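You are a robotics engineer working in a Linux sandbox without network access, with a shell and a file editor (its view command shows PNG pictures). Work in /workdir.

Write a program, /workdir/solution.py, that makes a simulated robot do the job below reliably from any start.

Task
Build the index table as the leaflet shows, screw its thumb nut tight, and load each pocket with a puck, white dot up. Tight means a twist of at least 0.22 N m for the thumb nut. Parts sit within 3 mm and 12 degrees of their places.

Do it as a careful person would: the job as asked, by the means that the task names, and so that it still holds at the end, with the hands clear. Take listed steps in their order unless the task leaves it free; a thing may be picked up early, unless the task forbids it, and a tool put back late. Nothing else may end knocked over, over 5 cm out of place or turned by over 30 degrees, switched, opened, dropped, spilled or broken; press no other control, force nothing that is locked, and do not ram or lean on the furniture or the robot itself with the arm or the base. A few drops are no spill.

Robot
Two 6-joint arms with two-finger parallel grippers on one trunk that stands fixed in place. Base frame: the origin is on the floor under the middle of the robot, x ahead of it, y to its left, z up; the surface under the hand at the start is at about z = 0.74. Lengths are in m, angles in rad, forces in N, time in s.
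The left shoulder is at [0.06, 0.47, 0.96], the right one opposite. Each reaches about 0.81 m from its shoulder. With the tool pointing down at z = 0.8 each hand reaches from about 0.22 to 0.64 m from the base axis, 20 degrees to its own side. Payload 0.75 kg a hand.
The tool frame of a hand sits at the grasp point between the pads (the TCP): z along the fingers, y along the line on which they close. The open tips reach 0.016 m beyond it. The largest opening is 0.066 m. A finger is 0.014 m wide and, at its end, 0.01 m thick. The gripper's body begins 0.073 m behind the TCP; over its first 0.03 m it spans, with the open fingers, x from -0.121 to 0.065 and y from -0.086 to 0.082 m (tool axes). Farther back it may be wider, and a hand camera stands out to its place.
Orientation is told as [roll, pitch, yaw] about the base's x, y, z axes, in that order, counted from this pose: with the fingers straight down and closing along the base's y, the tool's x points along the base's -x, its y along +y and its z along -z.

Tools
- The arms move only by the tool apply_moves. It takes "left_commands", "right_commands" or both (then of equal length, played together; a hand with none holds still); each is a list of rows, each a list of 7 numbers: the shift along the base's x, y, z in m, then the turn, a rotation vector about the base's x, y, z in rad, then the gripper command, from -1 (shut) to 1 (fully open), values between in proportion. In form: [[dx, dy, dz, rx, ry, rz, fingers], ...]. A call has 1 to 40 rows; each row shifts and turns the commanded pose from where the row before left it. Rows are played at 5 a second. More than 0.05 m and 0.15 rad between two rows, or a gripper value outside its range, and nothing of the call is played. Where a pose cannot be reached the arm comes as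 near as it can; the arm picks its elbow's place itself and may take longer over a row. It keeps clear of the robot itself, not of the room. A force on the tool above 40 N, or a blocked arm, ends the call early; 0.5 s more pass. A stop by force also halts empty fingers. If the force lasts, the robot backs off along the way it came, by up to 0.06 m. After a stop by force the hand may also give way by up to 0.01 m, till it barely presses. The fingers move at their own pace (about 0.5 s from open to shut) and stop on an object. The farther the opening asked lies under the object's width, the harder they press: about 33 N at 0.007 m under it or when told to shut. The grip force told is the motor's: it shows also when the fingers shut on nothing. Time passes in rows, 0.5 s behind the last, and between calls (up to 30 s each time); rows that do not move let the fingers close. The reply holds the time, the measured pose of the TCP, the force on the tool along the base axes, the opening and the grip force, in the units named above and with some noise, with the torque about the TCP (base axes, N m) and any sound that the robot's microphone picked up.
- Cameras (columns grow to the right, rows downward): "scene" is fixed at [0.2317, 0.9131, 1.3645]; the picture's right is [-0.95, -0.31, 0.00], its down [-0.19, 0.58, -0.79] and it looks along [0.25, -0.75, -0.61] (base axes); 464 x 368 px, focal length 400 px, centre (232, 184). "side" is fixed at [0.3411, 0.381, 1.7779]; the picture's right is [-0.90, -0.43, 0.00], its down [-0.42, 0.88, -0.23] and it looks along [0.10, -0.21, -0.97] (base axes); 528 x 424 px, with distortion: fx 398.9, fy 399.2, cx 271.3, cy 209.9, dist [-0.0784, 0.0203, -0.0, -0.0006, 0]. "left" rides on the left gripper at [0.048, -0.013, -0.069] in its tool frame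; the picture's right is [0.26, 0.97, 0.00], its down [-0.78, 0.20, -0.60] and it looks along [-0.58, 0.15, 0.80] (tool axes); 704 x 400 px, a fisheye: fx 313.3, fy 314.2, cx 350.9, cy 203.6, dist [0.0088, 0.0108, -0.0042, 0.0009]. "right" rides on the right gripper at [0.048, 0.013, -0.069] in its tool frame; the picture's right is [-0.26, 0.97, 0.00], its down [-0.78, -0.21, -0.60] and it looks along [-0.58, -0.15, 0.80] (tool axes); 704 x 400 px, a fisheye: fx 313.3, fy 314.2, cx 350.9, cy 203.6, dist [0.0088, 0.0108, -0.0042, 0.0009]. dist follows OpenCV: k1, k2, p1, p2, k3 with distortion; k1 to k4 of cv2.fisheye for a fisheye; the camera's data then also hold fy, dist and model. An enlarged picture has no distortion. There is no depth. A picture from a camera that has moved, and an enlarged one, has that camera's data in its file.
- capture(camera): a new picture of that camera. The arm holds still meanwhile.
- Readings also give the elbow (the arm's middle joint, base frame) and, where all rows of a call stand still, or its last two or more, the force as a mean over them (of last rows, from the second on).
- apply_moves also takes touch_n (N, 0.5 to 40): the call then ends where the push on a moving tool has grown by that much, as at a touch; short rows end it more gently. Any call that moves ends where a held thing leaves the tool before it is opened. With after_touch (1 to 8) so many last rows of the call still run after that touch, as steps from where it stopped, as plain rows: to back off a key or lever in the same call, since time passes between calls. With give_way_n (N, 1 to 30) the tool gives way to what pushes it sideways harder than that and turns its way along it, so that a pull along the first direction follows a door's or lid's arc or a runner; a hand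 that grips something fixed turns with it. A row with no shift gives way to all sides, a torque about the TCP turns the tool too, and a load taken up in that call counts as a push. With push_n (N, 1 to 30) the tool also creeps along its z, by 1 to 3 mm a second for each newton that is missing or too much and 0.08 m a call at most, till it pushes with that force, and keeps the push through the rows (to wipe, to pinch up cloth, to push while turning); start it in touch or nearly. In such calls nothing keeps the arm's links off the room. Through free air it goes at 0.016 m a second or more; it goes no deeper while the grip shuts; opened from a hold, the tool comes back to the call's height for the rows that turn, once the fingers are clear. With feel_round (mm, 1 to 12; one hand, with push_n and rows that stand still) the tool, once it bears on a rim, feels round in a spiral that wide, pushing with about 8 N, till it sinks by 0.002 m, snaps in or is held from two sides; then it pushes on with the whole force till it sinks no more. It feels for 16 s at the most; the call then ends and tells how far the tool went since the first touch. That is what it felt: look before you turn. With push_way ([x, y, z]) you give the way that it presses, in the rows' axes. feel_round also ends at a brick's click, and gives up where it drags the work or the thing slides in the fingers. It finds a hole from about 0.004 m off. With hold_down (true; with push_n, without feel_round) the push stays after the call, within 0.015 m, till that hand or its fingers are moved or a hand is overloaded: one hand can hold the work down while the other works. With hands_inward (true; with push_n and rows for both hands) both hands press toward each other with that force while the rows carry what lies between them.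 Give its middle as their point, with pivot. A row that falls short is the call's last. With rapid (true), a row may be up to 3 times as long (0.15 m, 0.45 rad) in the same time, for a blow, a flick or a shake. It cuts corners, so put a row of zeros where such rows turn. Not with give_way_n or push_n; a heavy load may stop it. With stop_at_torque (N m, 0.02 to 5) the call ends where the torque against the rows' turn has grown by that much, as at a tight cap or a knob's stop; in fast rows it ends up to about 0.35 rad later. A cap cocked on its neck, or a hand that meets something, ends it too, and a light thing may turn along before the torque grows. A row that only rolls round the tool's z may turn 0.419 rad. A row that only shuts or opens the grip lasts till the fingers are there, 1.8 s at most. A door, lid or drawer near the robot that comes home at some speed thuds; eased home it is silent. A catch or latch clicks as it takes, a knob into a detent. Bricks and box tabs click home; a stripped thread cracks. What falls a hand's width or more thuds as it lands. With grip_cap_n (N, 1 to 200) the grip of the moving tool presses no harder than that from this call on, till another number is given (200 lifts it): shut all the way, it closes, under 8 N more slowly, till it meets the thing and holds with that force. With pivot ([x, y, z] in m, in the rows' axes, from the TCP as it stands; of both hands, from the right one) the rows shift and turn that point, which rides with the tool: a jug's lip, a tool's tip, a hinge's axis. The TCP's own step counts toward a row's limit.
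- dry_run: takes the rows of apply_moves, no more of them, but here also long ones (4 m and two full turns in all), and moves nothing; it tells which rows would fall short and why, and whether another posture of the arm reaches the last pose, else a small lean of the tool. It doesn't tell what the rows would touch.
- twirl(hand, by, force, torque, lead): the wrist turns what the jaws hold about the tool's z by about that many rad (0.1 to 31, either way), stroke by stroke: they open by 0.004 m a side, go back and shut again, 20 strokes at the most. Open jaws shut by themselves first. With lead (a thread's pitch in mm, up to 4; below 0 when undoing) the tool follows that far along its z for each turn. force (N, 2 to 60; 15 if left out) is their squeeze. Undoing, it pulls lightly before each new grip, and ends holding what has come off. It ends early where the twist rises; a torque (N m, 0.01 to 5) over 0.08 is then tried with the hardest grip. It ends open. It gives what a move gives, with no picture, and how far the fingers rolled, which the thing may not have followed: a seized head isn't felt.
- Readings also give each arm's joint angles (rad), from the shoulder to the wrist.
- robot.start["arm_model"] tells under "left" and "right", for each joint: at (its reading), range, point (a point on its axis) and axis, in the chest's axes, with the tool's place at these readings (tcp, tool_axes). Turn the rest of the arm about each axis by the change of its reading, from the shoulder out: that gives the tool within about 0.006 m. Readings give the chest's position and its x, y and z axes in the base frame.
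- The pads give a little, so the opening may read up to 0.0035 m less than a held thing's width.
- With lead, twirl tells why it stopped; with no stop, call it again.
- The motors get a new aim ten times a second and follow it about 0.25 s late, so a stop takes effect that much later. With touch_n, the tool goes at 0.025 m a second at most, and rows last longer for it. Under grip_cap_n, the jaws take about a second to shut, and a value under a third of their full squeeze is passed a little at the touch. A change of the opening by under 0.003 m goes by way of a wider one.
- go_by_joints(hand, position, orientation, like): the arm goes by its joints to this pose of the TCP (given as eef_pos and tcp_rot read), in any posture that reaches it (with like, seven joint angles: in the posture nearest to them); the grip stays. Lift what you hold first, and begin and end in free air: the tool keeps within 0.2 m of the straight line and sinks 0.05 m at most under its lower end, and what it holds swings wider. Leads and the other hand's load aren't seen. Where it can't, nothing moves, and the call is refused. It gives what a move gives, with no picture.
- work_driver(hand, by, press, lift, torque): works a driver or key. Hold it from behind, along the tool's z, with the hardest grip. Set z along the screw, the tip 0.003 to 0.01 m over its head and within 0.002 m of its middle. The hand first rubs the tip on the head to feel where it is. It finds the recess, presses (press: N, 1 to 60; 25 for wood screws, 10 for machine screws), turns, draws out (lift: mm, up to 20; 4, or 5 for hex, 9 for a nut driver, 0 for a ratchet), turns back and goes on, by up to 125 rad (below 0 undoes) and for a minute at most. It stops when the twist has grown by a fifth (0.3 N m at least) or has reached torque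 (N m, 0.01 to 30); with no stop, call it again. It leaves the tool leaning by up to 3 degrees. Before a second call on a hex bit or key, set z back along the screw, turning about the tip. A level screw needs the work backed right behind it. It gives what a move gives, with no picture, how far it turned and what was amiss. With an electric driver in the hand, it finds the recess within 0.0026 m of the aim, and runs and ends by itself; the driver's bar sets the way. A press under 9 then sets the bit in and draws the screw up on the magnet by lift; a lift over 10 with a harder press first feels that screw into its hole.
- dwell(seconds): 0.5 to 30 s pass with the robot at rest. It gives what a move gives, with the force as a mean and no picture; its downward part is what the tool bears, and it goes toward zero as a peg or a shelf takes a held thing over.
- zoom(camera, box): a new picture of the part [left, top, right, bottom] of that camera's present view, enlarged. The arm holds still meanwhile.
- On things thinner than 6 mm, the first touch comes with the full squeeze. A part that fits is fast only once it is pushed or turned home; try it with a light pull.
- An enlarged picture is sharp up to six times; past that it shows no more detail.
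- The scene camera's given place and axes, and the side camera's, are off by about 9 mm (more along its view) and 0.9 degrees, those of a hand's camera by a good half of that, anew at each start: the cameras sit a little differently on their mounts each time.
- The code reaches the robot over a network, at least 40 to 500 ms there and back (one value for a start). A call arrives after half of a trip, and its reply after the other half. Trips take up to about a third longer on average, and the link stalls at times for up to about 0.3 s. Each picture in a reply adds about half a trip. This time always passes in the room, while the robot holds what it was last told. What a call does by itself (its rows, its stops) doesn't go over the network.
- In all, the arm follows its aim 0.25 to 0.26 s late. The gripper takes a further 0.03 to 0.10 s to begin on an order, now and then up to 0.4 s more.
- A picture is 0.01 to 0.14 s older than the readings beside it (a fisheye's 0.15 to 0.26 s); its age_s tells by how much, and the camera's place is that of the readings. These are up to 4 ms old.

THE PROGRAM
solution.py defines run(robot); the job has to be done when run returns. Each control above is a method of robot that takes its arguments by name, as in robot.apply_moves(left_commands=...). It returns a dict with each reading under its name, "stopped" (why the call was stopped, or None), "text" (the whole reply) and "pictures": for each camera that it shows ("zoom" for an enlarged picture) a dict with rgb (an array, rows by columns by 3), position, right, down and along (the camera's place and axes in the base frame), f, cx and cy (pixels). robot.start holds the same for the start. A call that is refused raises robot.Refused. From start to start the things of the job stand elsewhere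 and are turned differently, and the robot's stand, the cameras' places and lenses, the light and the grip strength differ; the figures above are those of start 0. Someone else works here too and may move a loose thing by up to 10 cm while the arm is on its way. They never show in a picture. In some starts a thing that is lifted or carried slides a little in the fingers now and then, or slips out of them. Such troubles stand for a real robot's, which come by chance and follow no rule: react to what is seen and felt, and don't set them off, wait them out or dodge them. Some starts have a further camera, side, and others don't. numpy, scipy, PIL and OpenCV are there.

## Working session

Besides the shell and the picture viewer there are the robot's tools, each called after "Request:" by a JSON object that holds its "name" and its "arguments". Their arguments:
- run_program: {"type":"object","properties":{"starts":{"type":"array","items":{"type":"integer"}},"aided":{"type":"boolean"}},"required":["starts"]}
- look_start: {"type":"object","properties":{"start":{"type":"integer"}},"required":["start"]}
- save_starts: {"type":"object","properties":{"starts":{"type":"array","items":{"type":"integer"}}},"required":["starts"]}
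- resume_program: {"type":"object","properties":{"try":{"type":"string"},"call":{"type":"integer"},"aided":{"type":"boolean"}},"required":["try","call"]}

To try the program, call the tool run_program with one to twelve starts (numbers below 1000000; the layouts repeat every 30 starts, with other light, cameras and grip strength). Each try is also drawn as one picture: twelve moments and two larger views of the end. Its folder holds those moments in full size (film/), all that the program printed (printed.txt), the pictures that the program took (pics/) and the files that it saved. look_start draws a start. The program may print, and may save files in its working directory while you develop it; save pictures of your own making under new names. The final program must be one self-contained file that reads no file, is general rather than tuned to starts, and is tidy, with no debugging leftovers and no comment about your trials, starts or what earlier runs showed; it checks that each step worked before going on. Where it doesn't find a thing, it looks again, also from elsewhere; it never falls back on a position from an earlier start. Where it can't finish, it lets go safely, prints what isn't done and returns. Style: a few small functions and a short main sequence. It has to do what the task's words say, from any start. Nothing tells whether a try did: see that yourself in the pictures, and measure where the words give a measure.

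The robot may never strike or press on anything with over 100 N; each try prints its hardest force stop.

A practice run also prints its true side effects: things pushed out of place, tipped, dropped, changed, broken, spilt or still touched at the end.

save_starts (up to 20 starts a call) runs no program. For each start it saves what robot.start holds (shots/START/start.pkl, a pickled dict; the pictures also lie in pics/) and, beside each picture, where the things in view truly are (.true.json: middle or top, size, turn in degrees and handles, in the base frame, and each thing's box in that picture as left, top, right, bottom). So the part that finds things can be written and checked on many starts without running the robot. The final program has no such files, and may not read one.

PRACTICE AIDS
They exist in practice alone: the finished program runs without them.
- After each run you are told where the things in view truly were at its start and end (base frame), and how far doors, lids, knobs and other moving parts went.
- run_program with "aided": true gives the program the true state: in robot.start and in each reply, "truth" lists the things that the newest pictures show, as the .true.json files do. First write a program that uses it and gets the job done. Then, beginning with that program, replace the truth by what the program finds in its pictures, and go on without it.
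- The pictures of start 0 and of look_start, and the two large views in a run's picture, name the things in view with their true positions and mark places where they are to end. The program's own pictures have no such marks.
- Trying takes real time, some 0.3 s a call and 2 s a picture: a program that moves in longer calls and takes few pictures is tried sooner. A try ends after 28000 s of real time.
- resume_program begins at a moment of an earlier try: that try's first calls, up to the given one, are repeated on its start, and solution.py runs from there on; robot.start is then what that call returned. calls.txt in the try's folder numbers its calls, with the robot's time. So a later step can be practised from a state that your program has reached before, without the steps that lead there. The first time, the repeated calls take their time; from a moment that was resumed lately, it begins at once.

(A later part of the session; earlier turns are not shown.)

```bash
cd /workdir && cat src/h_cell.py src/j_grips.py
```

```text
# ---------------------------------------------------------------- the work cell

def column(x, y, radius, top, bottom=0.0):
    """Points on the top and side of an upright cylinder."""
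    levels = [(r, top) for r in np.arange(radius, 0, -0.008)] + [(radius, z) for z in np.arange(top, bottom, -0.008)[1:]]
    return np.vstack([ring(r, z, centre=(x, y), count=int(r / 0.0008) + 4)[:, :3] for r, z in levels])


def block(x0, x1, y0, y1, top, step=0.007):
    grid = np.meshgrid(np.arange(x0, x1 + step / 2, step), np.arange(y0, y1 + step / 2, step), [top])
    sides = [box(x0, x1, y0, y1, z, step=step)[:, :3] for z in np.arange(top, 0, -step)]
    return np.vstack([np.stack(grid, -1).reshape(-1, 3), *sides])


def sheet(corner, across, along, step=0.015):
    shares = np.meshgrid(*[np.linspace(0, 1, int(length(side) / step) + 2) for side in (across, along)])
    return np.add(corner, np.stack(shares, -1).reshape(-1, 2) @ [across, along])


BASE_BULK = np.vstack([block(-0.075, 0.105, -0.07, 0.085, 0.013), block(0.028, 0.072, -0.022, 0.022, 0.04),
                       block(0.036, 0.064, 0.022, 0.09, 0.04), column(0, 0, 0.024, 0.037), column(0.05, 0, 0.005, 0.065, 0.04)])
PEGS = [(0, 0, 0.027), (-0.0675, 0, 0.022), (-0.135, 0, 0.022)]
BOARD_BULK = np.vstack([block(-0.167, 0.032, -0.035, 0.035, 0.007), *[column(x, y, 0.014, top) for x, y, top in PEGS]])
# Room that is left to the leaflet behind the base and to the binders on its left.
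BACKDROP = np.vstack([sheet((-0.25, 0.185, 0), (0.5, 0, 0), (0, 0.16, 0.28)), sheet((-0.49, 0.03, 0), (0, 0.4, 0), (0, 0, 0.33))])
HAND_CORNERS = np.array(list(itertools.product((-0.121, 0.067), (-0.086, 0.086), (-0.069, -0.13))))


def outside(*excesses):
    """How far points lie outside a box, given how far they lie beyond each pair of its faces."""
    return functools.reduce(np.maximum, excesses)


def hand_clearance(tool, gap, points):
    """How far the hand stays from the table and from points; the fingers pass over what is lower than their tips."""
    x, y, z = tool[:3, :3].T @ points.T - (tool[:3, 3] @ tool[:3, :3])[:, None]
    body = outside(abs(x + 0.027) - 0.094, abs(y) - 0.086, abs(z + 0.15) - 0.081)
    back, y = 0.0151 - z, abs(y) - gap / 2
    finger = outside(np.maximum(-0.003 - 0.36 * back - x, x - 0.009 - 0.2 * back),
                     np.maximum(-y, y - 0.004 - 0.42 * back), abs(back - 0.045) - 0.045)
    tips = apply(tool, [(a, b * gap / 2, 0.0151) for a in (-0.002, 0.008) for b in (-1, 1)])[:, 2].min()
    finger = finger[points[:, 2] > tips - 0.0005]
    lowest = apply(tool, HAND_CORNERS)[:, 2].min() - TABLE
    return min(body.min(initial=1), finger.min(initial=1) + 0.004, lowest, 1 if tips > TABLE - 0.001 else -1) - 0.004


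def part_clearance(kind, frame, points):
    x, y, z = apply(inverse(frame), points).T
    return min(outside(np.hypot(x - a, y) - radius, abs(z - height / 2) - height / 2).min(initial=frame[2, 3] - TABLE)
               for a, radius, height in kind.bulk)


def sight_clearance(eye, point, points):
    """How far the line of sight to a point stays from the points that are higher."""
    offsets = points[points[:, 2] > point[2]] - point
    return np.sqrt(abs((offsets ** 2).sum(1) - (offsets @ unit(eye - point)) ** 2).min(initial=1))


def bulk_of(kind, frame):
    """Points on a part and on the room under it."""
    under = TABLE - frame[2, 3] if tilt_of(frame) < 0.1 and kind is not PUCK else 0
    return apply(frame, np.vstack([column(x, 0, radius, height, under) for x, radius, height in kind.bulk]))


class Cell:
    """The two arms and what is known of the things on the table. The hold is the held thing's frame in the hand."""

    def __init__(self, robot):
        self.arms = [Arm(robot, 'left'), Arm(robot, 'right')]
        self.base, self.board, self.things = None, None, []
        self.working, self.held, self.hold = None, None, None
        self.mishaps = []

    def all(self, kind, fitted=None):
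        return [thing for thing in self.things if thing.kind is kind and fitted in (None, thing.fitted)]

    def obstacles(self, *without):
        fixtures = ((self.base, BASE_BULK), (self.base, BACKDROP), (self.board, BOARD_BULK))
        return np.vstack([np.zeros((0, 3)), *[apply(frame, bulk) for frame, bulk in fixtures if frame is not None],
                          *[bulk_of(thing.kind, thing.frame) for thing in self.things if thing not in without]])

    def use(self, arm):
        """Parks the other arm, so that this one has the table to itself."""
        if self.working is not arm:
            self.park(self.arms[arm is self.arms[0]])
            self.working = arm

    def park(self, arm):
        self.go(arm, pose((0.27, 0.52 * arm.sign, 1.07), facing(0, 0)))

    def room(self, arm, tool, points):
        """How far the hand and what it holds stay from points."""
        load = part_clearance(self.held.kind, tool @ self.hold, points) if self.held else 1
        return min(hand_clearance(tool, arm.gap, points), load)

    def way_to(self, arm, goal):
        """Corners of a clear way: up, across and down."""
        start, points = arm.tool(), self.obstacles(self.held)
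        floor = max(start[2, 3], goal[2, 3], TABLE + (0.1 if self.board is not None else 0.17))
        best, most = None, 0
        for height in (0, *np.arange(floor, floor + 0.17, 0.02)):
            ends = [arm.lifted(tool, height) for tool in (start, goal)]
            tools = arm.line(*ends, pace=0.015)
            if (height or min(start[2, 3], goal[2, 3]) > TABLE + 0.17) and all(arm.reaches(tool, 0.6) for tool in tools):
                room = min(self.room(arm, tool, points) for tool in tools)
                if room > most + 0.001:
                    best, most = [*ends, goal], room
                if room > 0.02:
                    break
        return best

    def go(self, arm, goal, optional=False):
        corners = self.way_to(arm, goal)
        if corners is None and not optional:
            raise Trouble(f'no clear way for the {arm.side} arm')
        if corners:
            arm.move(*corners)
        return corners is not None

    def look_from(self, arm, tool):
        """Takes an empty hand to a viewpoint and opens it, if there is room."""
        if tool is None or hand_clearance(tool, OPEN, self.obstacles()) < 0.01:
            return False
        self.use(arm)
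        if not self.go(arm, tool, optional=True):
            return False
        if arm.opening < OPEN:
            arm.grip(OPEN)
        return True

    def look_at(self, point, distance, turn=0.0):
        """Points the better placed hand at a point and returns its arm, or None if there is no room."""
        arm = min(self.arms, key=lambda a: length(a.shoulder - point) - 0.08 * (a is self.working))
        for farther in (0, 0.04, 0.08, 0.15):
            if self.look_from(arm, arm.view_pose(point, distance + farther, turn=turn)):
                return arm
        return None


# ---------------------------------------------------------------- choosing grips

GRIP_POINT = np.array([0.003, 0, 0.011])
LEANS = (-0.3, -0.15, 0, 0.1, 0.2, 0.3, 0.4, 0.5, 0.6, 0.7, 0.8, 0.9, 1.0)
AZIMUTHS = np.arange(36) * TURN / 36
PLAY = 0.012
LIFT = 0.035
RELAY_COST = 1.8


@dataclass
class Seat:
    """Where a part goes. Gates are the heights over it at which the part has to find its way in."""
    frame: np.ndarray
    gates: tuple = ()
    drop: float = 0.0    # the fingers cannot follow the part over this last stretch
    threaded: bool = False

    @property
    def entry(self):
        return max(self.gates, default=0.0)


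@dataclass
class Leg:
    """One way of moving a thing: the tool's frame on the thing, and where the thing ends."""
    cost: float
    arm: Arm
    hand: np.ndarray
    seat: Seat


def hand_on(kind, azimuth, lean):
    """The tool's frame in the frame of a part that it grips; an upright hand has the nut on its roll axis."""
    tool = facing(azimuth, lean) @ pose(-GRIP_POINT * [kind is not NUT or lean != 0, 1, 1])
    return raised(tool, kind.tips - apply(tool, FINGER[:2])[:, 2].min())


def hover(tool, share=1.0):
    """A pose back from a grip, from which the part is seen."""
    return raised(tool @ pose(-0.03 * share * UP), 0.025 * share)


def awkwardness(cell, arm, kind, tool, top, points, rise):
    """The cost of holding a part, whose top is given, from a tool pose and of lifting it; infinite if it cannot be done."""
    if not (arm.reaches(tool) and arm.reaches(raised(tool, rise), 0.594)):
        return np.inf
    room = 1
    for other in (tool, hover(tool, 0.4), hover(tool), raised(tool, rise / 2)):
        room = min(room, hand_clearance(other, kind.width + PLAY, points))
        if room <= 0:
            return np.inf
    others = points[(points[:, 2] > top[2]) & (length(points[:, :2] - top[:2]) > 0.012)]
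    sight = min(sight_clearance((other @ arm.mount)[:3, 3], top, others) for other in (raised(tool, 0.01), hover(tool)))
    mishaps = sum(who is arm and apart(tool, where) < 0.03 and length(difference(tool, where)[3:]) < 0.5
                  for who, where in cell.mishaps)
    q, stretch = backward(arm.shoulder, tool), length(wrist_of(tool) - arm.shoulder)
    return (1.5 * (np.pi - tilt_of(tool)) + 0.1 * abs(q[5]) + 0.2 * abs(q[3]) + 8 * max(stretch - 0.56, 0)
            + 2 * max(1 - room / 0.012, 0) ** 2 + 2 * max(1 - sight / 0.015, 0) + 1.5 * mishaps)


def grip_costs(cell, kind, frame, points, rise=LIFT):
    """How awkward it is to hold a part at a frame and to lift it from there, by arm, lean and azimuth."""
    frame = raised(frame, max(TABLE - frame[2, 3], 0))
    points, top = points[length(points[:, :2] - frame[:2, 3]) < 0.27], apply(frame, kind.height * UP)
    costs = np.full((len(cell.arms), len(LEANS), len(AZIMUTHS)), np.inf)
    for (n, lean), (k, azimuth) in itertools.product(enumerate(LEANS), enumerate(AZIMUTHS)):
        off_flats = abs(wrap(azimuth, TURN / 4)) if kind is SPINDLE else 0
        if off_flats < 0.55:
            tool = frame @ hand_on(kind, azimuth, lean)
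            costs[:, n, k] = [awkwardness(cell, arm, kind, tool, top, points, rise) + 20 * off_flats for arm in cell.arms]
    return costs


def stroke_costs(costs):
    """From the costs of grips, those of the best clockwise strokes that start with them."""
    worst = np.maximum.accumulate([np.roll(costs, k, axis=2) for k in range(len(AZIMUTHS) - 3)])
    return np.min([worst[k] + 20 / k - 0.6 for k in range(3, len(worst))], 0)


def symmetries(kind):
    """The turns, in azimuth steps, after which a part fits its seat as well."""
    return range(0, len(AZIMUTHS), round(kind.period / AZIMUTHS[1]) or 1)


def best_leg(arms, kind, pick, place, seat, turns):
    total = np.stack([pick + np.roll(place, -turn, axis=2) for turn in turns])
    t, a, n, k = np.unravel_index(total.argmin(), total.shape)
    turned = replace(seat, frame=seat.frame @ spin(AZIMUTHS[turns[t]]))
    return Leg(total.min(), arms[a], hand_on(kind, AZIMUTHS[k], LEANS[n]), turned)


def free_places(cell, thing, points):
    """Clear places on the table: some that both arms reach, and some near the thing."""
    grid = table_points(cell, 0.015)
    grid = grid[grid[:, 0] > 0.28]
    room = KDTree(points[:, :2]).query(grid[:, :2])[0] - thing.kind.radius
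    usable = (room > 0.02) & (length(grid[:, :2] - cell.base[:2, 3]) > 0.18)
    grid, crowding = grid[usable], 3 * np.maximum(0.05 - room[usable], 0)
    spans = np.array([length(grid[:, :2] - arm.shoulder[:2]) for arm in cell.arms])
    near = length(grid[:, :2] - thing.frame[:2, 3]) + 3 * np.maximum(spans.min(0) - 0.54, 0)
    places = []
    for score in (spans.max(0) + crowding, spans.max(0) + crowding, spans.max(0) + crowding, near + crowding):
        fresh = [k for k in np.argsort(score) if all(length(grid[k] - place) > 0.04 for place in places)]
        places += [grid[k] for k in fresh[:1]]
    return [pose(place) for place in places]


def plan_move(cell, thing, seat):
    """The first leg of the handiest way to the seat: straight there, or to a free place for a new grip."""
    arms, kind, points = cell.arms, thing.kind, cell.obstacles(thing)
    pick = grip_costs(cell, kind, thing.frame, points)
    place = grip_costs(cell, kind, raised(seat.frame, seat.drop), points, seat.entry + 0.012)
    place = (stroke_costs(place) if seat.threaded else place) + 4 * np.square(LEANS)[:, None] * (kind is not SPINDLE)
    best = best_leg(arms, kind, pick, place, seat, symmetries(kind))
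    least, relay = best.cost, RELAY_COST * (2 if kind is SPINDLE else 1)
    for frame in free_places(cell, thing, points) if least > relay + place.min() else ():
        between = grip_costs(cell, kind, frame, points)
        for turn in range(len(AZIMUTHS)):
            first = best_leg(arms, kind, pick, between, Seat(frame), [turn])
            second = best_leg(arms, kind, np.roll(between, -turn, axis=2), place, seat, symmetries(kind))
            if first.cost + second.cost + relay < least:
                best, least = first, first.cost + second.cost + relay
    note('plan', kind.name, best.arm.side, 'cost', round(best.cost, 2), round(least, 2), 'lean', round(np.pi - tilt_of(best.hand), 2), best.seat.frame[:3, 3])
    return best if np.isfinite(least) else None


def cheapest(legs):
    return min((leg for leg in legs if np.isfinite(leg.cost)), key=lambda leg: leg.cost, default=None)


def plan_aside(cell, thing):
    """The handiest leg to any free place."""
    kind, points = thing.kind, cell.obstacles(thing)
    pick = grip_costs(cell, kind, thing.frame, points)
    return cheapest(best_leg(cell.arms, kind, pick, grip_costs(cell, kind, frame, points), Seat(frame), range(len(AZIMUTHS)))
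                    for frame in free_places(cell, thing, points))


def plan_rest(cell, arm):
    """The handiest leg that takes the held thing, as it is held, to a free place; the spindle to its socket."""
    kind, points, hand = cell.held.kind, cell.obstacles(cell.held), inverse(cell.hold)
    seats = [Seat(frame) for frame in free_places(cell, cell.held, points)]
    seats += [Seat(raised(cell.board, SOCKET_FLOOR), (0.02,))] * (kind is SPINDLE)
    seats = [replace(seat, frame=seat.frame @ spin(yaw)) for seat in seats for yaw in AZIMUTHS]
    costs = [awkwardness(cell, arm, kind, raised(seat.frame, 0.002) @ hand, apply(seat.frame, kind.height * UP), points, LIFT)
             for seat in seats]
    return cheapest(Leg(cost - len(seat.gates), arm, hand, seat) for cost, seat in zip(costs, seats))


def plan_stroke(cell, nut, seat):
    """The grip from which the nut is best turned."""
    costs = stroke_costs(grip_costs(cell, NUT, nut.frame, cell.obstacles(nut), 0.01))
    leg = best_leg(cell.arms, NUT, costs, np.zeros_like(costs), seat, [0])
    note('stroke plan', leg.arm.side, round(leg.cost, 2), round(np.pi - tilt_of(leg.hand), 2))
    if not np.isfinite(leg.cost):
        raise Trouble('no hand can turn the nut')
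    return leg
```

```bash
cd /workdir && cat src/k_handling.py src/l_nut.py src/z_main.py
```

```text
# ---------------------------------------------------------------- picking and placing

# Offsets, along and across the way that a pressed part skids, that are tried where it does not find its way in.
RETRY_OFFSETS = np.array([(-0.5, 0), (-0.5, 0), (-1.3, 1.4), (-1.3, -1.4), (1.2, 0), (-2.6, 0)]) / 1000
FIRM_PUSH = 5.5


def zoom_on(arm, kind, frame, margin=0.014):
    return arm.zoom(apply(frame, kind.height / 2 * UP), max(kind.radius, kind.height / 2) + margin)


def measure(arm, kind, frame, heights=(0,)):
    """The frame of a part that should be near the given one, or None."""
    view = zoom_on(arm, kind, frame)
    guesses = [raised(frame, z) @ spin(yaw) for z in heights for yaw in ((-0.1, 0, 0.1) if kind.period else (0,))]
    found, match = fit_part(view, kind, guesses, 0.015, [0.01, 0.01, 0.004, 0.04, 0.04, 0.2])
    note('measure', kind.name, round(match, 2), difference(found, frame) * 1e3)
    return found if match > FAIR_MATCH - 0.07 else None


def look_for(cell, kind, frame, heights=(0,)):
    """Goes to measure a part from above, from a second side too if need be."""
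    for turn in (0, 0.8):
        arm = cell.look_at(apply(frame, (np.mean(heights) + kind.height / 2) * UP), 0.095 + 0.75 * kind.radius, turn)
        found = measure(arm, kind, frame, heights) if arm else None
        if found is not None:
            return found
    return None


def holding(arm, kind):
    return arm.opening == 0 and abs(arm.gap - kind.width) < 0.0045


def fit_held(view, camera, kind, prior, scope):
    """Fits of a held part near the prior; between the fingers it can slide and swing but not move across."""
    pivot, yaws = (kind.tips + 0.004) * UP, (-0.07, 0, 0.07) if kind.period and kind is not SPINDLE else (0,)
    guesses = [pose(pivot + scope * z * UP) @ pitch(scope * tilt) @ pose(-pivot) @ prior @ spin(scope * yaw)
               for z in (-0.006, -0.003, 0, 0.003) for tilt in (-0.2, -0.1, 0, 0.1, 0.2) for yaw in yaws]
    slid = slide(view, kind.shape, [inverse(camera) @ guess for guess in guesses], 0.008 * scope)[:3]
    spread = [0.004 * scope, 0.0004, 0.004 * scope, 0.015, 0.15 * scope, 0.2 if len(yaws) > 1 else 0.002]
    return [refine([(view, camera)], kind.shape, start, prior, spread, (10, 6, 4, 3, 2, 1.5), pivot=pivot)
            for start in [prior] + [camera @ frame for frame in slid]]


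def measure_held(cell, arm):
    """Measures how the held thing sits in the hand; tells whether it was seen."""
    kind, hold = cell.held.kind, cell.hold
    if not holding(arm, kind):
        raise Trouble(f'the {kind.name} is not in the hand')
    view = zoom_on(arm, kind, arm.tool() @ hold)
    level = pose(hold[:3, 3] * [1, 0, 1], pitch(np.arctan2(hold[0, 2], hold[2, 2])))
    camera, yaw = inverse(level) @ arm.mount, yaw_of(inverse(level) @ hold)
    prior = spin(yaw - wrap(yaw, kind.period) if kind is SPINDLE and arm.gap < kind.width else yaw)
    fits = fit_held(view, camera, kind, prior, 1)
    if max(fit[1] for fit in fits) < FAIR_MATCH:
        fits += fit_held(view, camera, kind, prior, 2.5)
    frame, match, _ = max(fits, key=lambda fit: fit[1])
    note('held', kind.name, [round(fit[1], 2) for fit in fits], difference(frame, prior) * 1e3, 'gap', arm.gap)
    if match > 0.45:
        cell.hold = level @ frame
    return match > 0.45


def approach(cell, arm, thing, hand):
    """Hovers over a thing and measures it; tells whether it stands as was thought."""
    cell.use(arm)
    cell.go(arm, hover(thing.frame @ hand))
    arm.grip(thing.kind.width + PLAY)
    found = measure(arm, thing.kind, thing.frame, (-0.004, 0, 0.004))
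    if found is None:
        raise Trouble(f'the {thing.kind.name} is no longer where it was')
    shift, thing.frame = difference(found, thing.frame), found
    if tilt_of(found) < 0.025:
        thing.frame = upright(*found[:3, 3], yaw_of(found))
    return length(shift[:3]) < 0.007 and length(shift[3:]) < 0.12


def descend(arm, kind, tool):
    """Takes the open fingers down round a part."""
    arm.move(hover(tool, 0.4), pace=0.015)
    arm.settle(hover(tool, 0.4), 0.0015, 0.003)
    arm.move(tool, pace=0.006)
    error = arm.settle(tool, 0.001, 0.0009)
    note('pick', kind.name, error * 1e3)
    if length(error[:3]) > 0.004:
        raise Trouble(f'the hand does not get down to the {kind.name}')


def close_on(arm, kind):
    arm.grip(0)
    if not holding(arm, kind):
        raise Trouble(f'the {kind.name} was not gripped')


def withdraw(arm, kind):
    """Opens the fingers and takes them back to where the part is seen."""
    arm.grip(kind.width + PLAY)
    tool = raised(arm.tool(), 0.02)
    arm.move(tool, arm.lifted(hover(tool, 0.7), 0), pace=0.01, touching=True)


def pick_up(cell, arm, thing, hand):
    descend(arm, thing.kind, thing.frame @ hand)
    close_on(arm, thing.kind)
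    cell.held, cell.hold, thing.fitted = thing, inverse(arm.tool()) @ thing.frame, False
    arm.move(raised(arm.tool(), LIFT), pace=0.01, touching=True)
    measure_held(cell, arm)


def aligned(frame, kind, like):
    """The frame, turned by one of the part's symmetries to be most like another."""
    turn = yaw_of(inverse(frame) @ like)
    return frame @ spin(turn - wrap(turn, kind.period) if kind.period else turn)


def height_over(cell, arm, frame):
    return (arm.tool() @ cell.hold)[2, 3] - frame[2, 3]


def check_hold(cell, arm, goal, rise):
    """Makes sure that the thing, as it now sits in the hand, can still be lowered to the goal from a height."""
    tool = raised(goal, 0.002) @ inverse(cell.hold)
    if not arm.reaches(raised(tool, rise), 0.602) or hand_clearance(tool, arm.gap, cell.obstacles(cell.held)) < -0.004:
        raise Trouble(f'the {cell.held.kind.name} has turned in the hand')


def enter(cell, arm, gate, depth):
    """Dips the held thing into a gate and rubs it round where it is held up; tells whether it got that deep."""
    for overshoot in (0.0065, 0.0095, 0.0125, 0.0155):
        before = height_over(cell, arm, gate)
        arm.dip(before + overshoot, overshoot > 0.007)
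        height, push = height_over(cell, arm, gate), arm.push()
        note('  dip', overshoot, difference(arm.tool() @ cell.hold, gate) * 1e3, arm.reply[arm.side + '_contact_force'])
        if height > -depth and (push > FIRM_PUSH - 2 or before - height < 0.0008 and height < 0.0015):
            arm.rub()
            note('  rub', difference(arm.tool() @ cell.hold, gate) * 1e3, arm.reply[arm.side + '_contact_force'])
        if height_over(cell, arm, gate) < -depth:
            return True
        if min(push, arm.push()) > FIRM_PUSH:
            break
    return False


def pass_gate(cell, arm, gate, end, depth, across):
    """Takes the held thing that deep through a gate, lifting it and aiming anew where it is held up."""
    kind = cell.held.kind
    for offset in RETRY_OFFSETS:
        goal = pose(apply(spin(arm.skid(cell.hold[:3, 3])), (*offset, 0))) @ gate
        arm.move(raised(goal, 0.005) @ inverse(cell.hold), pace=0.006, touching=height_over(cell, arm, gate) < 0.003)
        if not measure_held(cell, arm):
            raise Trouble(f'the {kind.name} is not seen in the hand')
        check_hold(cell, arm, end, gate[2, 3] - end[2, 3])
        arm.line_up(goal @ inverse(cell.hold), cell.hold[:3, 3], 0.005, across)
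        if enter(cell, arm, gate, depth):
            return
    raise Trouble(f'the {kind.name} does not go in')


def sink(cell, arm, goal):
    """Lowers the held thing until it bears on its seat, rubbing it round where it is held up."""
    for force in (1.5, 3, 4.5):
        arm.move(goal @ inverse(cell.hold), pace=0.006, touching=True, force=force)
        note('  sink', force, difference(arm.tool() @ cell.hold, goal) * 1e3, arm.reply[arm.side + '_contact_force'])
        if force > 1.5 and height_over(cell, arm, goal) > 0.0012:
            arm.rub()
        if height_over(cell, arm, goal) < 0.0012 or force > 1.5 and arm.push() > 1.6 * FIRM_PUSH:
            break
    height = height_over(cell, arm, goal)
    arm.relax()
    if height > 0.0012:
        measure_held(cell, arm)
        if height_over(cell, arm, goal) > 0.003:
            raise Trouble(f'the {cell.held.kind.name} does not go down')


def lower(cell, arm, leg):
    """Carries the held thing over its seat and lowers it; returns the seat's frame as the thing is turned."""
    kind, seat = cell.held.kind, leg.seat
    goal = aligned(seat.frame, kind, seat.frame @ leg.hand @ cell.hold)
    end = raised(goal, seat.drop)
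    check_hold(cell, arm, end, seat.entry + 0.012)
    cell.go(arm, raised(goal, seat.entry + 0.012) @ inverse(cell.hold))
    for gate in seat.gates:
        depth = min(0.004, gate - seat.drop - 0.0015 * (1 + seat.threaded))
        pass_gate(cell, arm, raised(goal, gate), end, depth, 0.0005 if gate == seat.gates[-1] else 0.001)
    if not seat.gates:
        measure_held(cell, arm)
    sink(cell, arm, end)
    return goal


def put_down(cell, arm, leg):
    """Seats the held thing, lets go and measures where it is."""
    thing = cell.held
    goal = lower(cell, arm, leg)
    if leg.seat.threaded:
        start_thread(cell, arm, goal)
    thing.frame, cell.held = goal, None
    withdraw(arm, thing.kind)
    found = measure(arm, thing.kind, goal, (0, 0.004, 0.008))
    if found is None:
        raise Trouble(f'the {thing.kind.name} is not seen where it was put')
    thing.frame = found


def sits(thing, seat):
    error = difference(thing.frame, aligned(seat.frame, thing.kind, thing.frame))
    travel = (NUT_ON_THREAD - NUT_SEATED) * seat.threaded
    return (length(error[:2]) < 0.004 and -0.004 - travel < error[2] < 0.0028
            and length(error[3:5]) < 0.08 and abs(error[5]) < 0.17)


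def on_table(thing):
    return thing.frame[2, 3] < TABLE + 0.007 and tilt_of(thing.frame) < 0.1


def lay_down(cell, arm):
    """Puts what the hand still holds on a free place; tells whether it is known to stand there."""
    for _ in range(3):
        leg = plan_rest(cell, arm) if cell.held and arm.gap > 0.004 else None
        if leg:
            try:
                put_down(cell, arm, leg)
                return True
            except Trouble as trouble:
                print(trouble)
                cell.mishaps.append((arm, leg.seat.frame @ leg.hand))
    return False


def recover(cell, thing, leg):
    """After a mishap: lays down what the hand still holds, or else frees the hand and looks for the thing."""
    arm, kind, seat = leg.arm, thing.kind, leg.seat
    cell.mishaps.append((arm, (seat.frame if cell.held else thing.frame) @ leg.hand))
    if lay_down(cell, arm):
        return
    last = arm.tool() @ cell.hold if cell.held else thing.frame
    cell.held = None
    cell.things.remove(thing)
    if cell.working is arm:
        arm.grip(min(max(arm.gap, kind.width) + PLAY, OPEN))
        arm.move(arm.lifted(raised(arm.tool(), 0.02), TABLE + 0.1), pace=0.015, touching=True)
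    heights = np.arange(-0.005 * seat.threaded, seat.entry + 0.005, 0.005)
    found = look_for(cell, kind, seat.frame, heights) if apart(last, seat.frame) < 0.03 else None
    if found is None:
        survey(cell, last[:3, 3])
    else:
        cell.things.append(Thing(kind, found))


def move_thing(cell, thing, leg):
    """Tries one leg. Afterwards the hand is empty, and the thing's frame is where it was last seen."""
    try:
        if approach(cell, leg.arm, thing, leg.hand):
            pick_up(cell, leg.arm, thing, leg.hand)
            put_down(cell, leg.arm, leg)
    except Trouble as trouble:
        print(trouble)
        recover(cell, thing, leg)


def set_aside(cell, thing):
    """Moves a thing to a free place, if a hand can; tells whether it has left its place."""
    start = thing.frame
    for _ in range(3):
        leg = plan_aside(cell, thing)
        if leg is None:
            break
        move_thing(cell, thing, leg)
        if thing not in cell.things or apart(thing.frame, start) > 0.03:
            return True
    return False


def look_again(cell, thing):
    found = look_for(cell, thing.kind, thing.frame, (-0.004, 0, 0.004))
    if found is None:
        cell.things.remove(thing)
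    else:
        thing.frame = found


def unblock(cell, thing):
    """Where no hand gets at a thing: sets a loose neighbour aside, or else measures the thing again."""
    near = [other for other in cell.things if other is not thing and not other.fitted
            and other.kind is not SPINDLE and apart(other.frame, thing.frame) < other.kind.radius + 0.08]
    if not any(set_aside(cell, other) for other in sorted(near, key=lambda other: apart(other.frame, thing.frame))):
        look_again(cell, thing)


def find(cell, kind, seat):
    """The loose part of a kind that is nearest to its seat."""
    if not cell.all(kind, False):
        search(cell)
    if not cell.all(kind, False):
        raise Trouble(f'no {kind.name} was found')
    return min(cell.all(kind, False), key=lambda thing: apart(thing.frame, seat.frame))


def fit(cell, kind, seat):
    """Brings a part of a kind to its seat, by way of the table where it needs a new grip, and returns it."""
    cell.mishaps = []
    for _ in range(10):
        thing = find(cell, kind, seat)
        if length(thing.frame[:3, 3] - seat.frame[:3, 3]) < 0.015 and not sits(thing, seat):
            look_again(cell, thing)
        if thing not in cell.things:
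            continue
        if sits(thing, seat):
            if not seat.threaded:
                thing.frame, thing.fitted = upright(*seat.frame[:3, 3], yaw_of(thing.frame)), True
            return thing
        leg = plan_move(cell, thing, seat)
        if leg is None:
            unblock(cell, thing)
        else:
            move_thing(cell, thing, leg)
    raise Trouble(f'the {kind.name} is not fitted')


def clear_hands(cell):
    """Lays down what is held, opens both hands and takes them away from the work."""
    for arm in sorted(cell.arms, key=lambda arm: arm is not cell.working):
        try:
            lay_down(cell, arm)
            cell.held = None
            arm.grip(min(arm.gap + PLAY, OPEN))
            cell.park(arm)
        except Trouble as trouble:
            print(trouble)


# ---------------------------------------------------------------- the thumb nut

NUT_PITCH = 0.00125
THREAD_STIFFNESS = 0.5    # N m for each rad, once the nut bears on the washer
TIGHT_TWIST = 0.48        # well over the 0.22 N m asked, as the joint's friction is in the reading
MOST_TURNS = 9
INDEX_PLAY = 0.11         # how far tightening leaves the disc turned in the play of the cross


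def about(axis, angle):
    return axis @ spin(angle) @ inverse(axis)


def orbit(arm, axis, tool, angle, **options):
    """Swings the hand from a pose round an upright axis."""
    pace = 0.13 if tilt_of(tool) > np.pi - 0.06 else 0.085
    steps = np.linspace(0, angle, int(abs(angle) / pace) + 2)[1:]
    arm.drive([arm.joints_for(about(axis, step) @ tool) for step in steps], touching=True, **options)


def swing_room(cell, arm, axis):
    """How far the hand can swing clockwise round an upright axis."""
    points = cell.obstacles(*cell.all(NUT))
    for angle in np.arange(0, TURN, 0.1):
        tool = about(axis, -angle - 0.1) @ arm.tool()
        if not arm.reaches(tool, 0.594) or hand_clearance(tool, NUT.width + PLAY, points) < 0:
            break
    return angle


def start_thread(cell, arm, axis):
    """Turns the held nut by one stroke under a light push, so that its thread takes; back again if it strays."""
    tool, angle = arm.tool(), swing_room(cell, arm, axis)
    orbit(arm, axis, tool, -angle, force=2.0)
    arm.relax()
    measure_held(cell, arm)
    note('thread', angle, difference(arm.tool() @ cell.hold, axis) * 1e3)
    if apart(arm.tool() @ cell.hold, axis) > 0.0025:
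        orbit(arm, axis, about(axis, -angle) @ tool, angle + 0.2)
        raise Trouble('the nut has missed its thread')


def stroke(cell, arm, axis, twists):
    """Turns the gripped nut as far as the hand can swing or until it is tight; lists the twists, returns the angle."""
    tool, room, angle = arm.tool(), swing_room(cell, arm, axis), 0.0
    while angle < room and min(twists[-2:]) < TIGHT_TWIST:
        step = min(np.clip((TIGHT_TWIST - twists[-1]) / THREAD_STIFFNESS, 0.08, 0.6), room - angle + 0.01)
        orbit(arm, axis, about(axis, -angle) @ tool, -step, force=1.0, rest=False)
        angle += step
        if not holding(arm, NUT):
            raise Trouble('the fingers have slipped off the nut')
        twists.append(arm.twist())
    note('stroke', round(angle, 2), [float(t) for t in twists[-12:]], arm.gap, difference(arm.tool(), about(axis, -angle) @ tool) * 1e3)
    arm.relax()
    return angle


def screw_down(cell, nut, arm, hand):
    """Turns the nut stroke by stroke until it is tight, and then the whole stack back into the middle of its play."""
    approach(cell, arm, nut, hand)
    top, turned, twists = upright(*nut.frame[:3, 3], yaw_of(nut.frame)), 0.0, [0.0]
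    descend(arm, NUT, top @ hand)
    while turned < MOST_TURNS * TURN:
        nut.frame = raised(top, max(-NUT_PITCH * turned / TURN, TABLE + NUT_SEATED - top[2, 3]))
        arm.settle(nut.frame @ hand, 0.001, 0.002)
        close_on(arm, NUT)
        angle = stroke(cell, arm, nut.frame, twists)
        turned += angle
        if min(twists[-2:]) >= TIGHT_TWIST:
            orbit(arm, nut.frame, arm.tool(), INDEX_PLAY)
            arm.relax()
            return withdraw(arm, NUT)
        arm.grip(NUT.width + PLAY)
        orbit(arm, nut.frame, about(nut.frame, -angle) @ nut.frame @ hand, angle)
    raise Trouble('the nut does not get tight')


def tighten(cell, seat):
    """Puts the nut on its thread and screws it tight."""
    for _ in range(3):
        nut = fit(cell, NUT, seat)
        leg = plan_stroke(cell, nut, seat)
        try:
            screw_down(cell, nut, leg.arm, leg.hand)
            found = look_for(cell, NUT, nut.frame, (-0.004, 0, 0.004))
            if found is not None and abs(found[2, 3] - TABLE - NUT_SEATED) < 0.003:
                nut.frame, nut.fitted = raised(seat.frame, NUT_SEATED - NUT_ON_THREAD), True
                return
        except Trouble as trouble:
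            print(trouble)
            recover(cell, nut, leg)
    raise Trouble('the nut is not tight on the washer')


# ---------------------------------------------------------------- the job

# For each part in the leaflet's order: its place along the base's x, its height and turn, and its gates' heights.
STACK = [(BEARING, 0, 0.030, 0, [0.037]), (SPINDLE, 0, 0.017, TURN / 8, [0.041]), (CRANK, 0.05, 0.040, 0, [0.065]),
         (CROSS, 0, 0.045, TURN / 8, [0.128, 0.1085]), (SLEEVE, 0, 0.067, 0, [0.128, 0.1085]),
         (DISC, 0, 0.083, TURN / 8, [0.128, 0.1085]), (WASHER, 0, 0.111, 0, [0.128]), (NUT, 0, NUT_ON_THREAD, 0, [0.128])]
POCKET_FLOOR, POCKET_DEPTH = 0.004, 0.008


def stack_seats(base):
    return {kind: Seat(base @ upright(x, 0, z, yaw), tuple(np.subtract(gates, z)), 0.003 * (kind is BEARING), kind is NUT)
            for kind, x, z, yaw, gates in STACK}


def make_room(cell, seats):
    """Sets aside the parts that lie on something, and those that the growing stack would hem in."""
    for k, kind in list(enumerate(KINDS))[2:]:
        earlier = [thing for thing in cell.things if thing.kind in KINDS[:k]]
        stack = np.vstack([bulk_of(other, seats[other].frame) for other in KINDS[:k]])
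        for thing in cell.all(kind):
            now, later = (grip_costs(cell, kind, thing.frame, points).min()
                          for points in (cell.obstacles(thing), np.vstack([cell.obstacles(thing, *earlier), stack])))
            note('room', kind.name, round(now, 2), round(later, 2), round(thing.frame[2, 3] - TABLE, 4), round(tilt_of(thing.frame), 2))
            if later > now + 1.2 or not on_table(thing):
                set_aside(cell, thing)


def load_pocket(cell, number):
    """Measures the disc and puts a puck into one of its pockets."""
    disc = cell.all(DISC)[0]
    found = look_for(cell, DISC, disc.frame)
    if found is None:
        raise Trouble('the disc is not seen')
    disc.frame = upright(*found[:2, 3], disc.frame[2, 3], yaw_of(found))
    fit(cell, PUCK, Seat(pose(apply(disc.frame @ spin(number * TURN / 4), (*POCKET, POCKET_FLOOR))), (POCKET_DEPTH,)))


def build(cell, steps):
    """Does the steps and strikes each off the list when it is done."""
    calibrate(cell)
    search(cell)
    checkpoint(cell, 'surveyed')
    seats = stack_seats(cell.base)
    make_room(cell, seats)
    checkpoint(cell, 'room')
    while steps:
        if steps[0] is PUCK:
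            load_pocket(cell, len(steps))
        elif steps[0] is NUT:
            tighten(cell, seats[NUT])
        else:
            fit(cell, steps[0], seats[steps[0]])
        checkpoint(cell, steps[0].name)
        steps.pop(0)


def run(robot):
    cell, steps = Cell(robot), [kind for kind in KINDS for _ in range(kind.count)]
    try:
        build(cell, steps)
    except Exception as trouble:
        print(f'Stopped, because {trouble}. Not done:', ', '.join(kind.name for kind in steps))
    clear_hands(cell)
```

```bash
cd /workdir && cat src/a_math.py src/b_shapes.py src/e_arm.py
```

```text
"""Builds the index table, tightens its thumb nut and loads its four pockets.

Each arm first calibrates itself and its hand camera on the table's base. Parts are found by colour,
measured by fitting their edges in enlarged pictures, and measured again in the hand and in place.
"""
import functools
import itertools
from dataclasses import dataclass, replace

import cv2
import numpy as np
from scipy.optimize import least_squares
from scipy.spatial import KDTree
from scipy.spatial.transform import Rotation

TABLE = 0.74
UP = np.array([0.0, 0.0, 1.0])
TURN = 2 * np.pi


class Trouble(Exception):
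    """A step that did not work."""


class Stopped(Trouble):
    """A move that the robot ended early."""


# ---------------------------------------------------------------- poses

def rotation(vector):
    return cv2.Rodrigues(np.array(vector, float))[0]


def rotvec(matrix):
    return Rotation.from_matrix(matrix[:3, :3]).as_rotvec()


def pose(position=(0, 0, 0), matrix=np.eye(3)):
    result = np.eye(4)
    result[:3, :3], result[:3, 3] = matrix[:3, :3], position
    return result


def spin(angle):
    return pose(matrix=rotation([0, 0, angle]))


def pitch(angle):
    return pose(matrix=rotation([0, angle, 0]))


def upright(x, y, z, yaw=0.0):
    return pose((x, y, z), spin(yaw))


def raised(frame, height):
    return pose(height * UP) @ frame


def nudged(frame, step):
    """The frame shifted by step[:3] and turned about its own origin by step[3:]."""
    return pose(frame[:3, 3] + step[:3], rotation(step[3:]) @ frame[:3, :3])


def difference(frame, other):
    """The step that nudges other onto frame."""
    return np.r_[frame[:3, 3] - other[:3, 3], rotvec(frame[:3, :3] @ other[:3, :3].T)]


def inverse(frame):
    return pose(-frame[:3, 3] @ frame[:3, :3], frame[:3, :3].T)


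def apply(frame, points):
    return np.asarray(points, float) @ frame[:3, :3].T + frame[:3, 3]


def length(vector):
    return np.linalg.norm(vector, axis=-1)


def unit(vector):
    return vector / (length(vector)[..., None] + 1e-12)


def wrap(angle, period=TURN):
    return (angle + period / 2) % period - period / 2


def yaw_of(frame):
    """The turn about the vertical that is left when the frame's tilt is taken out."""
    return np.arctan2(frame[1, 0] - frame[0, 1], frame[0, 0] + frame[1, 1])


def tilt_of(frame):
    return np.arccos(np.clip(frame[2, 2], -1, 1))


def apart(frame, other):
    return length(frame[:2, 3] - other[:2, 3])


def facing(azimuth, lean):
    """Tool orientation: fingers down, leaning toward the azimuth, closing on a level line."""
    return spin(azimuth) @ pitch(np.pi - lean)


def swung(swing, azimuth):
    """Tool orientation: fingers down at that azimuth, then turned by a level rotation vector."""
    return pose(matrix=rotation(swing)) @ facing(azimuth, 0)


# ---------------------------------------------------------------- kinematics

ELBOW, FOREARM, HAND = np.array([0.05955, 0, 0.3]), 0.3, 0.1997
UPPER_ARM, CROOK = length(ELBOW), np.arctan2(ELBOW[0], ELBOW[2])
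LOWEST = np.array([-2.9, -1.7, 0.1, -2.9, 0.15, -2.95])
HIGHEST = np.array([2.9, 1.2, 3.0, 2.9, 2.15, 2.95])


def links(shoulder, q):
    """The frames of the six joints and of the tool."""
    steps = [pose(shoulder, spin(q[0])), pitch(q[1]), pose(ELBOW, pitch(q[2])),
             pose(FOREARM * UP, spin(q[3])), pitch(q[4]), spin(q[5]), pose(HAND * UP)]
    return list(itertools.accumulate(steps, np.matmul))


def forward(shoulder, q):
    return links(shoulder, q)[-1]


def jacobian(shoulder, q, point):
    frames = links(shoulder, q)[:6]
    axes = np.array([frame[:3, k] for frame, k in zip(frames, (2, 1, 1, 2, 1, 2))])
    return np.vstack([np.cross(axes, [point - frame[:3, 3] for frame in frames]).T, axes.T])


def wrist_of(tool):
    return tool[:3, 3] - HAND * tool[:3, 2]


def backward(shoulder, tool):
    """Joint angles for a tool pose, elbow up; the arm is stretched where the pose is too far."""
    x, y, z = wrist_of(tool) - shoulder
    reach = np.hypot(x, y)
    cosine = (reach ** 2 + z ** 2 - UPPER_ARM ** 2 - FOREARM ** 2) / (2 * UPPER_ARM * FOREARM)
    bend = np.arccos(np.clip(cosine, -1, 1))
    waist = np.arctan2(y, x)
    upper = np.arctan2(reach, z) - np.arctan2(FOREARM * np.sin(bend), UPPER_ARM + FOREARM * np.cos(bend))
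    w = (spin(waist) @ pitch(upper + bend))[:3, :3].T @ tool[:3, :3]
    return np.array([waist, upper - CROOK, bend + CROOK, np.arctan2(w[1, 2], w[0, 2]),
                     np.arccos(np.clip(w[2, 2], -1, 1)), np.arctan2(w[2, 1], -w[2, 0])])


# ---------------------------------------------------------------- shapes
# An edge is a row of nine numbers: a point, its tangent, and a direction from which it can be seen.

TOP, OUTSIDE, INSIDE, BEVEL = (0, 1), (1, 0), (-1, 0), (1, 1)


def curve(points, z, seen=TOP):
    """Edges along a level line of points that runs anticlockwise round the material."""
    points = np.asarray(points, float)
    middle, along = (points[1:] + points[:-1]) / 2, unit(np.diff(points, axis=0))
    one = np.ones(len(middle))
    return np.c_[middle, z * one, along, 0 * one, seen[0] * along[:, 1], -seen[0] * along[:, 0], seen[1] * one]


def arc(radius, centre=(0, 0), start=0.0, end=TURN, count=48):
    angles = np.linspace(start, end, count + 1)
    return np.add(centre, radius * np.c_[np.cos(angles), np.sin(angles)])


def ring(radius, z, seen=TOP, centre=(0, 0), count=48):
    return curve(arc(radius, centre, count=count), z, seen)


def path(corners, step=0.002):
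    corners = np.array(corners, float)
    sides = [np.linspace(a, b, int(length(b - a) / step) + 1, endpoint=False) for a, b in zip(corners, corners[1:])]
    return np.vstack(sides + [corners[-1]])


def rings(*profile):
    """Rings for (radius, z) or (radius, z, seen) in millimetres."""
    return np.vstack([ring(r / 1000, z / 1000, *seen, count=int(np.clip(3 * r, 20, 72))) for r, z, *seen in profile])


def box(x0, x1, y0, y1, z, seen=TOP, step=0.002):
    return curve(path([(x0, y0), (x1, y0), (x1, y1), (x0, y1), (x0, y0)], step), z, seen)


def riser(x, y, z0, z1, seen=UP, step=0.002):
    heights = np.arange(z0 + step / 2, z1, step)
    return np.array([[x, y, z, 0, 0, 1, *seen] for z in heights]).reshape(-1, 9)


def placed(frame, edges):
    return np.c_[apply(frame, edges[:, :3]), edges[:, 3:6] @ frame[:3, :3].T, edges[:, 6:] @ frame[:3, :3].T]


def fourfold(*edges):
    return np.vstack([placed(spin(k * TURN / 4), np.vstack(edges)) for k in range(4)])


class Shape:
    """Fixed edges and upright cylinders (x, y, radius, bottom, top); cores hide edges but have no outline."""

    def __init__(self, edges, cylinders=(), cores=()):
        self.edges, self.cylinders, self.solids = np.vstack(edges), cylinders, [*cylinders, *cores]

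    def seen_from(self, eye):
        edges = [self.edges]
        for x, y, radius, bottom, top in self.cylinders:
            away = eye[:2] - (x, y)
            half = np.arccos(min(radius / length(away), 1))
            for angle in np.arctan2(away[1], away[0]) + np.array([-half, half]) if half else ():
                edges.append(riser(x + radius * np.cos(angle), y + radius * np.sin(angle), bottom, top))
        edges = np.vstack(edges)
        sight = eye - edges[:, :3]
        seen = (unit(sight) * edges[:, 6:]).sum(1) > 0.05
        for x, y, radius, bottom, top in self.solids:
            offset = edges[:, :2] - (x, y)
            nearest = -(offset * sight[:, :2]).sum(1) / (length(sight[:, :2]) ** 2 + 1e-12)
            enters, leaves = (np.maximum(z - edges[:, 2], 0) / np.maximum(sight[:, 2], 1e-6) for z in (bottom, top))
            nearest = np.clip(nearest, enters, leaves)
            seen &= (leaves < 1e-4) | (length(offset + nearest[:, None] * sight[:, :2]) > radius - 3e-4)
        return edges[seen]


# ---------------------------------------------------------------- the arms

OPEN = 0.066
STIFFNESS = np.array([40, 100, 110, 30, 55, 11])


class Arm:
    """One arm, moved in true poses: its calibration and the give and friction of its joints are allowed for."""

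    def __init__(self, robot, side):
        sign = 1 if side == 'left' else -1
        axes = [[0.2562 * sign, -0.7765, -0.5755], [0.9666, 0.206 * sign, 0.1525 * sign], [-0.001, -0.5955, 0.8034]]
        self.robot, self.side, self.sign = robot, side, sign
        self.shoulder = np.array([0.06, 0.47 * sign, 0.96])
        self.given_mount = pose([0.0477, -0.0122 * sign, -0.0698], Rotation.from_matrix(axes).as_matrix())
        self.mount, self.offsets = self.given_mount, np.zeros(6)
        self.trim, self.opening = np.zeros(6), OPEN
        self.lens = robot.start['pictures'][side]
        self.read(robot.start)
        self.aim = self.joints + self.lag(self.joints)

    def read(self, reply):
        axes = Rotation.from_euler('xyz', reply[self.side + '_tcp_rot']).as_matrix() @ np.diag([-1, 1, -1])
        self.joints = backward(self.shoulder, pose(reply[self.side + '_eef_pos'], axes))
        self.gap, self.reply = reply[self.side + '_finger_gap'], reply

    def tool(self):
        return forward(self.shoulder, self.joints + self.offsets)

    def push(self):
        """The upward force on the tool, with the joints' friction in it."""
        return self.reply[self.side + '_contact_force'][2]

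    def twist(self):
        """The torque of the roll joint, told as a clockwise torque about the upright."""
        along = forward(self.shoulder, self.joints)[:3, 2]
        return np.dot(self.reply[self.side + '_wrist_torque'], along) / along[2]

    def bearing_to(self, point):
        return np.arctan2(point[1] - self.shoulder[1], point[0] - self.shoulder[0])

    def reaches(self, tool, limit=0.588):
        if length(wrist_of(tool) - self.shoulder) > limit:
            return False
        q = backward(self.shoulder, tool)
        return (q > LOWEST).all() and (q < HIGHEST).all()

    def lifted(self, tool, height):
        """The tool raised to at least that height; drawn in and unbent where it would be out of reach."""
        tool = raised(tool, max(0, height - tool[2, 3]))
        wrist = wrist_of(tool) - self.shoulder
        excess = length(wrist[:2]) - np.sqrt(max(0.595 ** 2 - wrist[2] ** 2, 0))
        tool = pose(np.r_[-max(excess, 0) * unit(wrist[:2]), 0]) @ tool
        return forward(self.shoulder, np.clip(backward(self.shoulder, tool), LOWEST + 0.02, HIGHEST - 0.02))

    def lag(self, q, way=0):
        """How far the command must lie ahead of each joint, against weight and, on its way, against friction."""
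        reach = UPPER_ARM * np.sin(q[1] + CROOK) + FOREARM * np.sin(q[1] + q[2]) - 0.26
        weight = np.array([0, -0.0105 - 0.048 * reach, -0.011, 0, 0, 0])
        friction = np.array([0.0035, 0.006 + 0.02 * reach, 0.005, 0.001, 0.001, 0.003])
        return weight + friction * way + self.trim

    def play(self, aims, **options):
        """Sends joint aims as rows."""
        rows, last = [], self.aim
        for aim in aims:
            step = difference(forward(self.shoulder, aim), forward(self.shoulder, last))
            count = int(max(length(step[:3]) / 0.047, length(step[3:]) / 0.14)) + 1
            tools = [forward(self.shoulder, q) for q in np.linspace(last, aim, count + 1)]
            rows += [[*difference(b, a).tolist(), 2 * self.opening / OPEN - 1] for a, b in zip(tools, tools[1:])]
            last = aim
        self.aim = last
        for first in range(0, len(rows), 40):
            self.read(self.robot.apply_moves(**{self.side + '_commands': rows[first:first + 40]}, **options))
            if self.reply['stopped']:
                self.trim = np.zeros(6)
                self.aim = self.joints + self.lag(self.joints)
                raise Stopped(f"the {self.side} arm was stopped: {self.reply['stopped']}")

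    def drive(self, goals, touching=False, force=0.0, rest=True, **options):
        """Moves through joint angles, pressing down with a force. In free air, what the lag model missed is allowed for."""
        if not touching:
            self.trim += self.aim - self.joints - self.lag(self.joints)
        aims, last, way = [], self.joints, 0
        for q in goals + goals[-1:] * 2 * rest:
            way = np.clip(way + (q - last) / 0.002, -1, 1)
            push = -force * jacobian(self.shoulder, q, forward(self.shoulder, q)[:3, 3])[2] / STIFFNESS
            aims.append(q + self.lag(q, way) + push)
            last = q
        self.play(aims + [last + self.lag(last) + push] * rest, **options)

    def dip(self, depth, touching):
        """Lowers the tool by the shoulder alone."""
        step = np.array([0, depth / length(self.tool()[:2, 3] - self.shoulder[:2]), 0, 0, 0, 0])
        self.drive([self.joints + share * step for share in (0.3, 0.6, 0.85, 1)], touching)

    def skid(self, spot):
        """The heading in which a spot of the tool skids when a dip presses it on something."""
        slopes = jacobian(self.shoulder, self.joints, apply(self.tool(), spot))[:3]
        give = slopes @ (slopes[2] / STIFFNESS)
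        x, y, _ = give / give[2] - slopes[:, 1] / slopes[2, 1]
        return np.arctan2(y, x)

    def rub(self):
        """Takes the fingertips round a small spiral and back by the wrist alone, and rolls them to and fro."""
        self.play([self.aim + np.sin(t / 4) * np.array([0, 0, 0, 0.014 * np.cos(t), 0.012 * np.sin(t), 0.06 * np.sin(1.5 * t)])
                   for t in np.linspace(0, 2 * TURN, 19)[1:]])

    def relax(self):
        """Takes the strain out of the arm, so that it stays where it is when it lets go."""
        self.play([self.joints + self.lag(self.joints)])

    def line(self, start, end, pace=0.03):
        """Tool poses on a straight line, with a gentle start and end."""
        ends = []
        for tool in (start, end):
            waist = self.bearing_to(wrist_of(tool))
            azimuth = waist + wrap(yaw_of(tool @ pitch(np.pi)) - waist)
            ends.append(np.r_[tool[:3, 3], rotvec(tool @ inverse(facing(azimuth, 0))), azimuth])
        step = ends[1] - ends[0]
        times = np.linspace(0, np.pi, int(max(length(step[:3]) / pace, length(step[3:]) / 0.085)) + 2)[1:]
        return [pose(v[:3], swung(v[3:6], v[6])) for v in ends[0] + np.outer(0.5 - 0.5 * np.cos(times), step)]

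    def route(self, corners, pace=0.03):
        corners = [self.tool(), *corners]
        return [tool for a, b in zip(corners, corners[1:]) for tool in self.line(a, b, pace)]

    def joints_for(self, tool):
        return backward(self.shoulder, tool) - self.offsets

    def move(self, *corners, pace=0.03, touching=False, force=0.0, **options):
        self.drive([self.joints_for(tool) for tool in self.route(corners, pace)], touching, force, **options)

    def error_at(self, goal, spot):
        """How far a spot of the tool is from its place at the goal, and how the joints move it."""
        return (difference(goal @ pose(spot), self.tool() @ pose(spot)),
                jacobian(self.shoulder, self.joints + self.offsets, apply(self.tool(), spot)))

    def correction(self, goal, spot, slack, movers, upward):
        """Joint steps toward the goal. Big joints that are within their slack stay, and the movers make up for them."""
        error, slopes = self.error_at(goal, spot)
        step, weights = self.joints_for(goal) - self.joints, np.array([1, 1, upward, 0.03, 0.03, 0.05])
        step[:3] *= abs(step[:3]) > slack
        step[movers] += np.linalg.lstsq(slopes[:, movers] * weights[:, None], (error - slopes @ step) * weights, rcond=None)[0]
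        return step

    def settle(self, goal, across, height, spot=(0, 0, 0.012)):
        """Corrects the pose until a spot of the tool is in its place; returns what is left."""
        for ease in np.linspace(1, 1.7, 10):
            error, _ = self.error_at(goal, spot)
            if length(error[:2]) < across * ease and abs(error[2]) < height * ease and length(error[3:]) < 0.014 * ease:
                break
            slack = np.array([0.003, 0.001, 0.005] if abs(error[2]) > height * ease else [0.004, 0.006, 0.008]) * ease
            step = self.correction(goal, spot, slack, [3, 4, 5], 0.05)
            self.drive([self.joints + step / 2, self.joints + step])
        return error

    def line_up(self, goal, spot, height, across):
        """Sets the arm at a height over the goal, so that a dip takes a spot of the tool there."""
        for ease in np.linspace(1, 1.7, 10):
            error, slopes = self.error_at(goal, spot)
            left, spare = error - slopes[:, 1] * error[2] / slopes[2, 1], -error[2] - height
            if length(left[:2]) < across * ease and length(left[3:]) < 0.014 * ease and -0.002 < spare < 0.004:
                break
            step = self.correction(goal, spot, np.array([0.004, 0, 0.008]) * ease, [1, 3, 4, 5], 1)
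            step[1] += height / slopes[2, 1]
            step[1] *= not -0.003 < step[1] < 0.006
            self.drive([self.joints + step / 2, self.joints + step])
        note('  lined up', left * 1e3, round(spare * 1e3, 1))

    def grip(self, opening, **options):
        self.opening = opening
        self.play([self.aim] * 2, **options)

    def picture(self, take, **options):
        """A view taken while the arm is at rest."""
        for _ in range(4):
            view = View(self, take(), **options)
            moved = length(difference(view.tool(), self.tool())[:3])
            self.joints = view.joints
            if moved < 0.0008:
                break
        return view

    def capture(self):
        return self.picture(lambda: self.robot.capture(camera=self.side)['pictures'][self.side])

    def zoom(self, point, radius, **options):
        """An enlarged view of a ball round a point."""
        seen = apply(inverse(self.tool() @ self.mount), point)
        half = np.clip(self.lens['f'] * np.arctan(radius / length(seen)), 60, 200)
        middle = np.clip(project(self.lens, seen), half, np.array(self.lens['rgb'].shape[1::-1]) - half)
        region = [int(v) for v in (*(middle - half), *(middle + half))]
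        return self.picture(lambda: self.robot.zoom(camera=self.side, box=region)['pictures']['zoom'], **options)

    def view_pose(self, point, distance, sway=(0, 0), turn=0.0):
        """A pose that points at a point from a distance, leaning outward only as far as the reach asks."""
        bearing = self.bearing_to(point)
        for outward in sorted(np.arange(-0.6, 1.3, 0.03), key=abs):
            swing = apply(spin(bearing), [sway[1], -sway[0] - outward, 0])
            tool = pose(point, swung(swing, bearing + turn)) @ pose(-distance * UP)
            if self.reaches(tool, 0.575) and self.reaches(raised(tool, 0.03)):
                return tool
        return None
```

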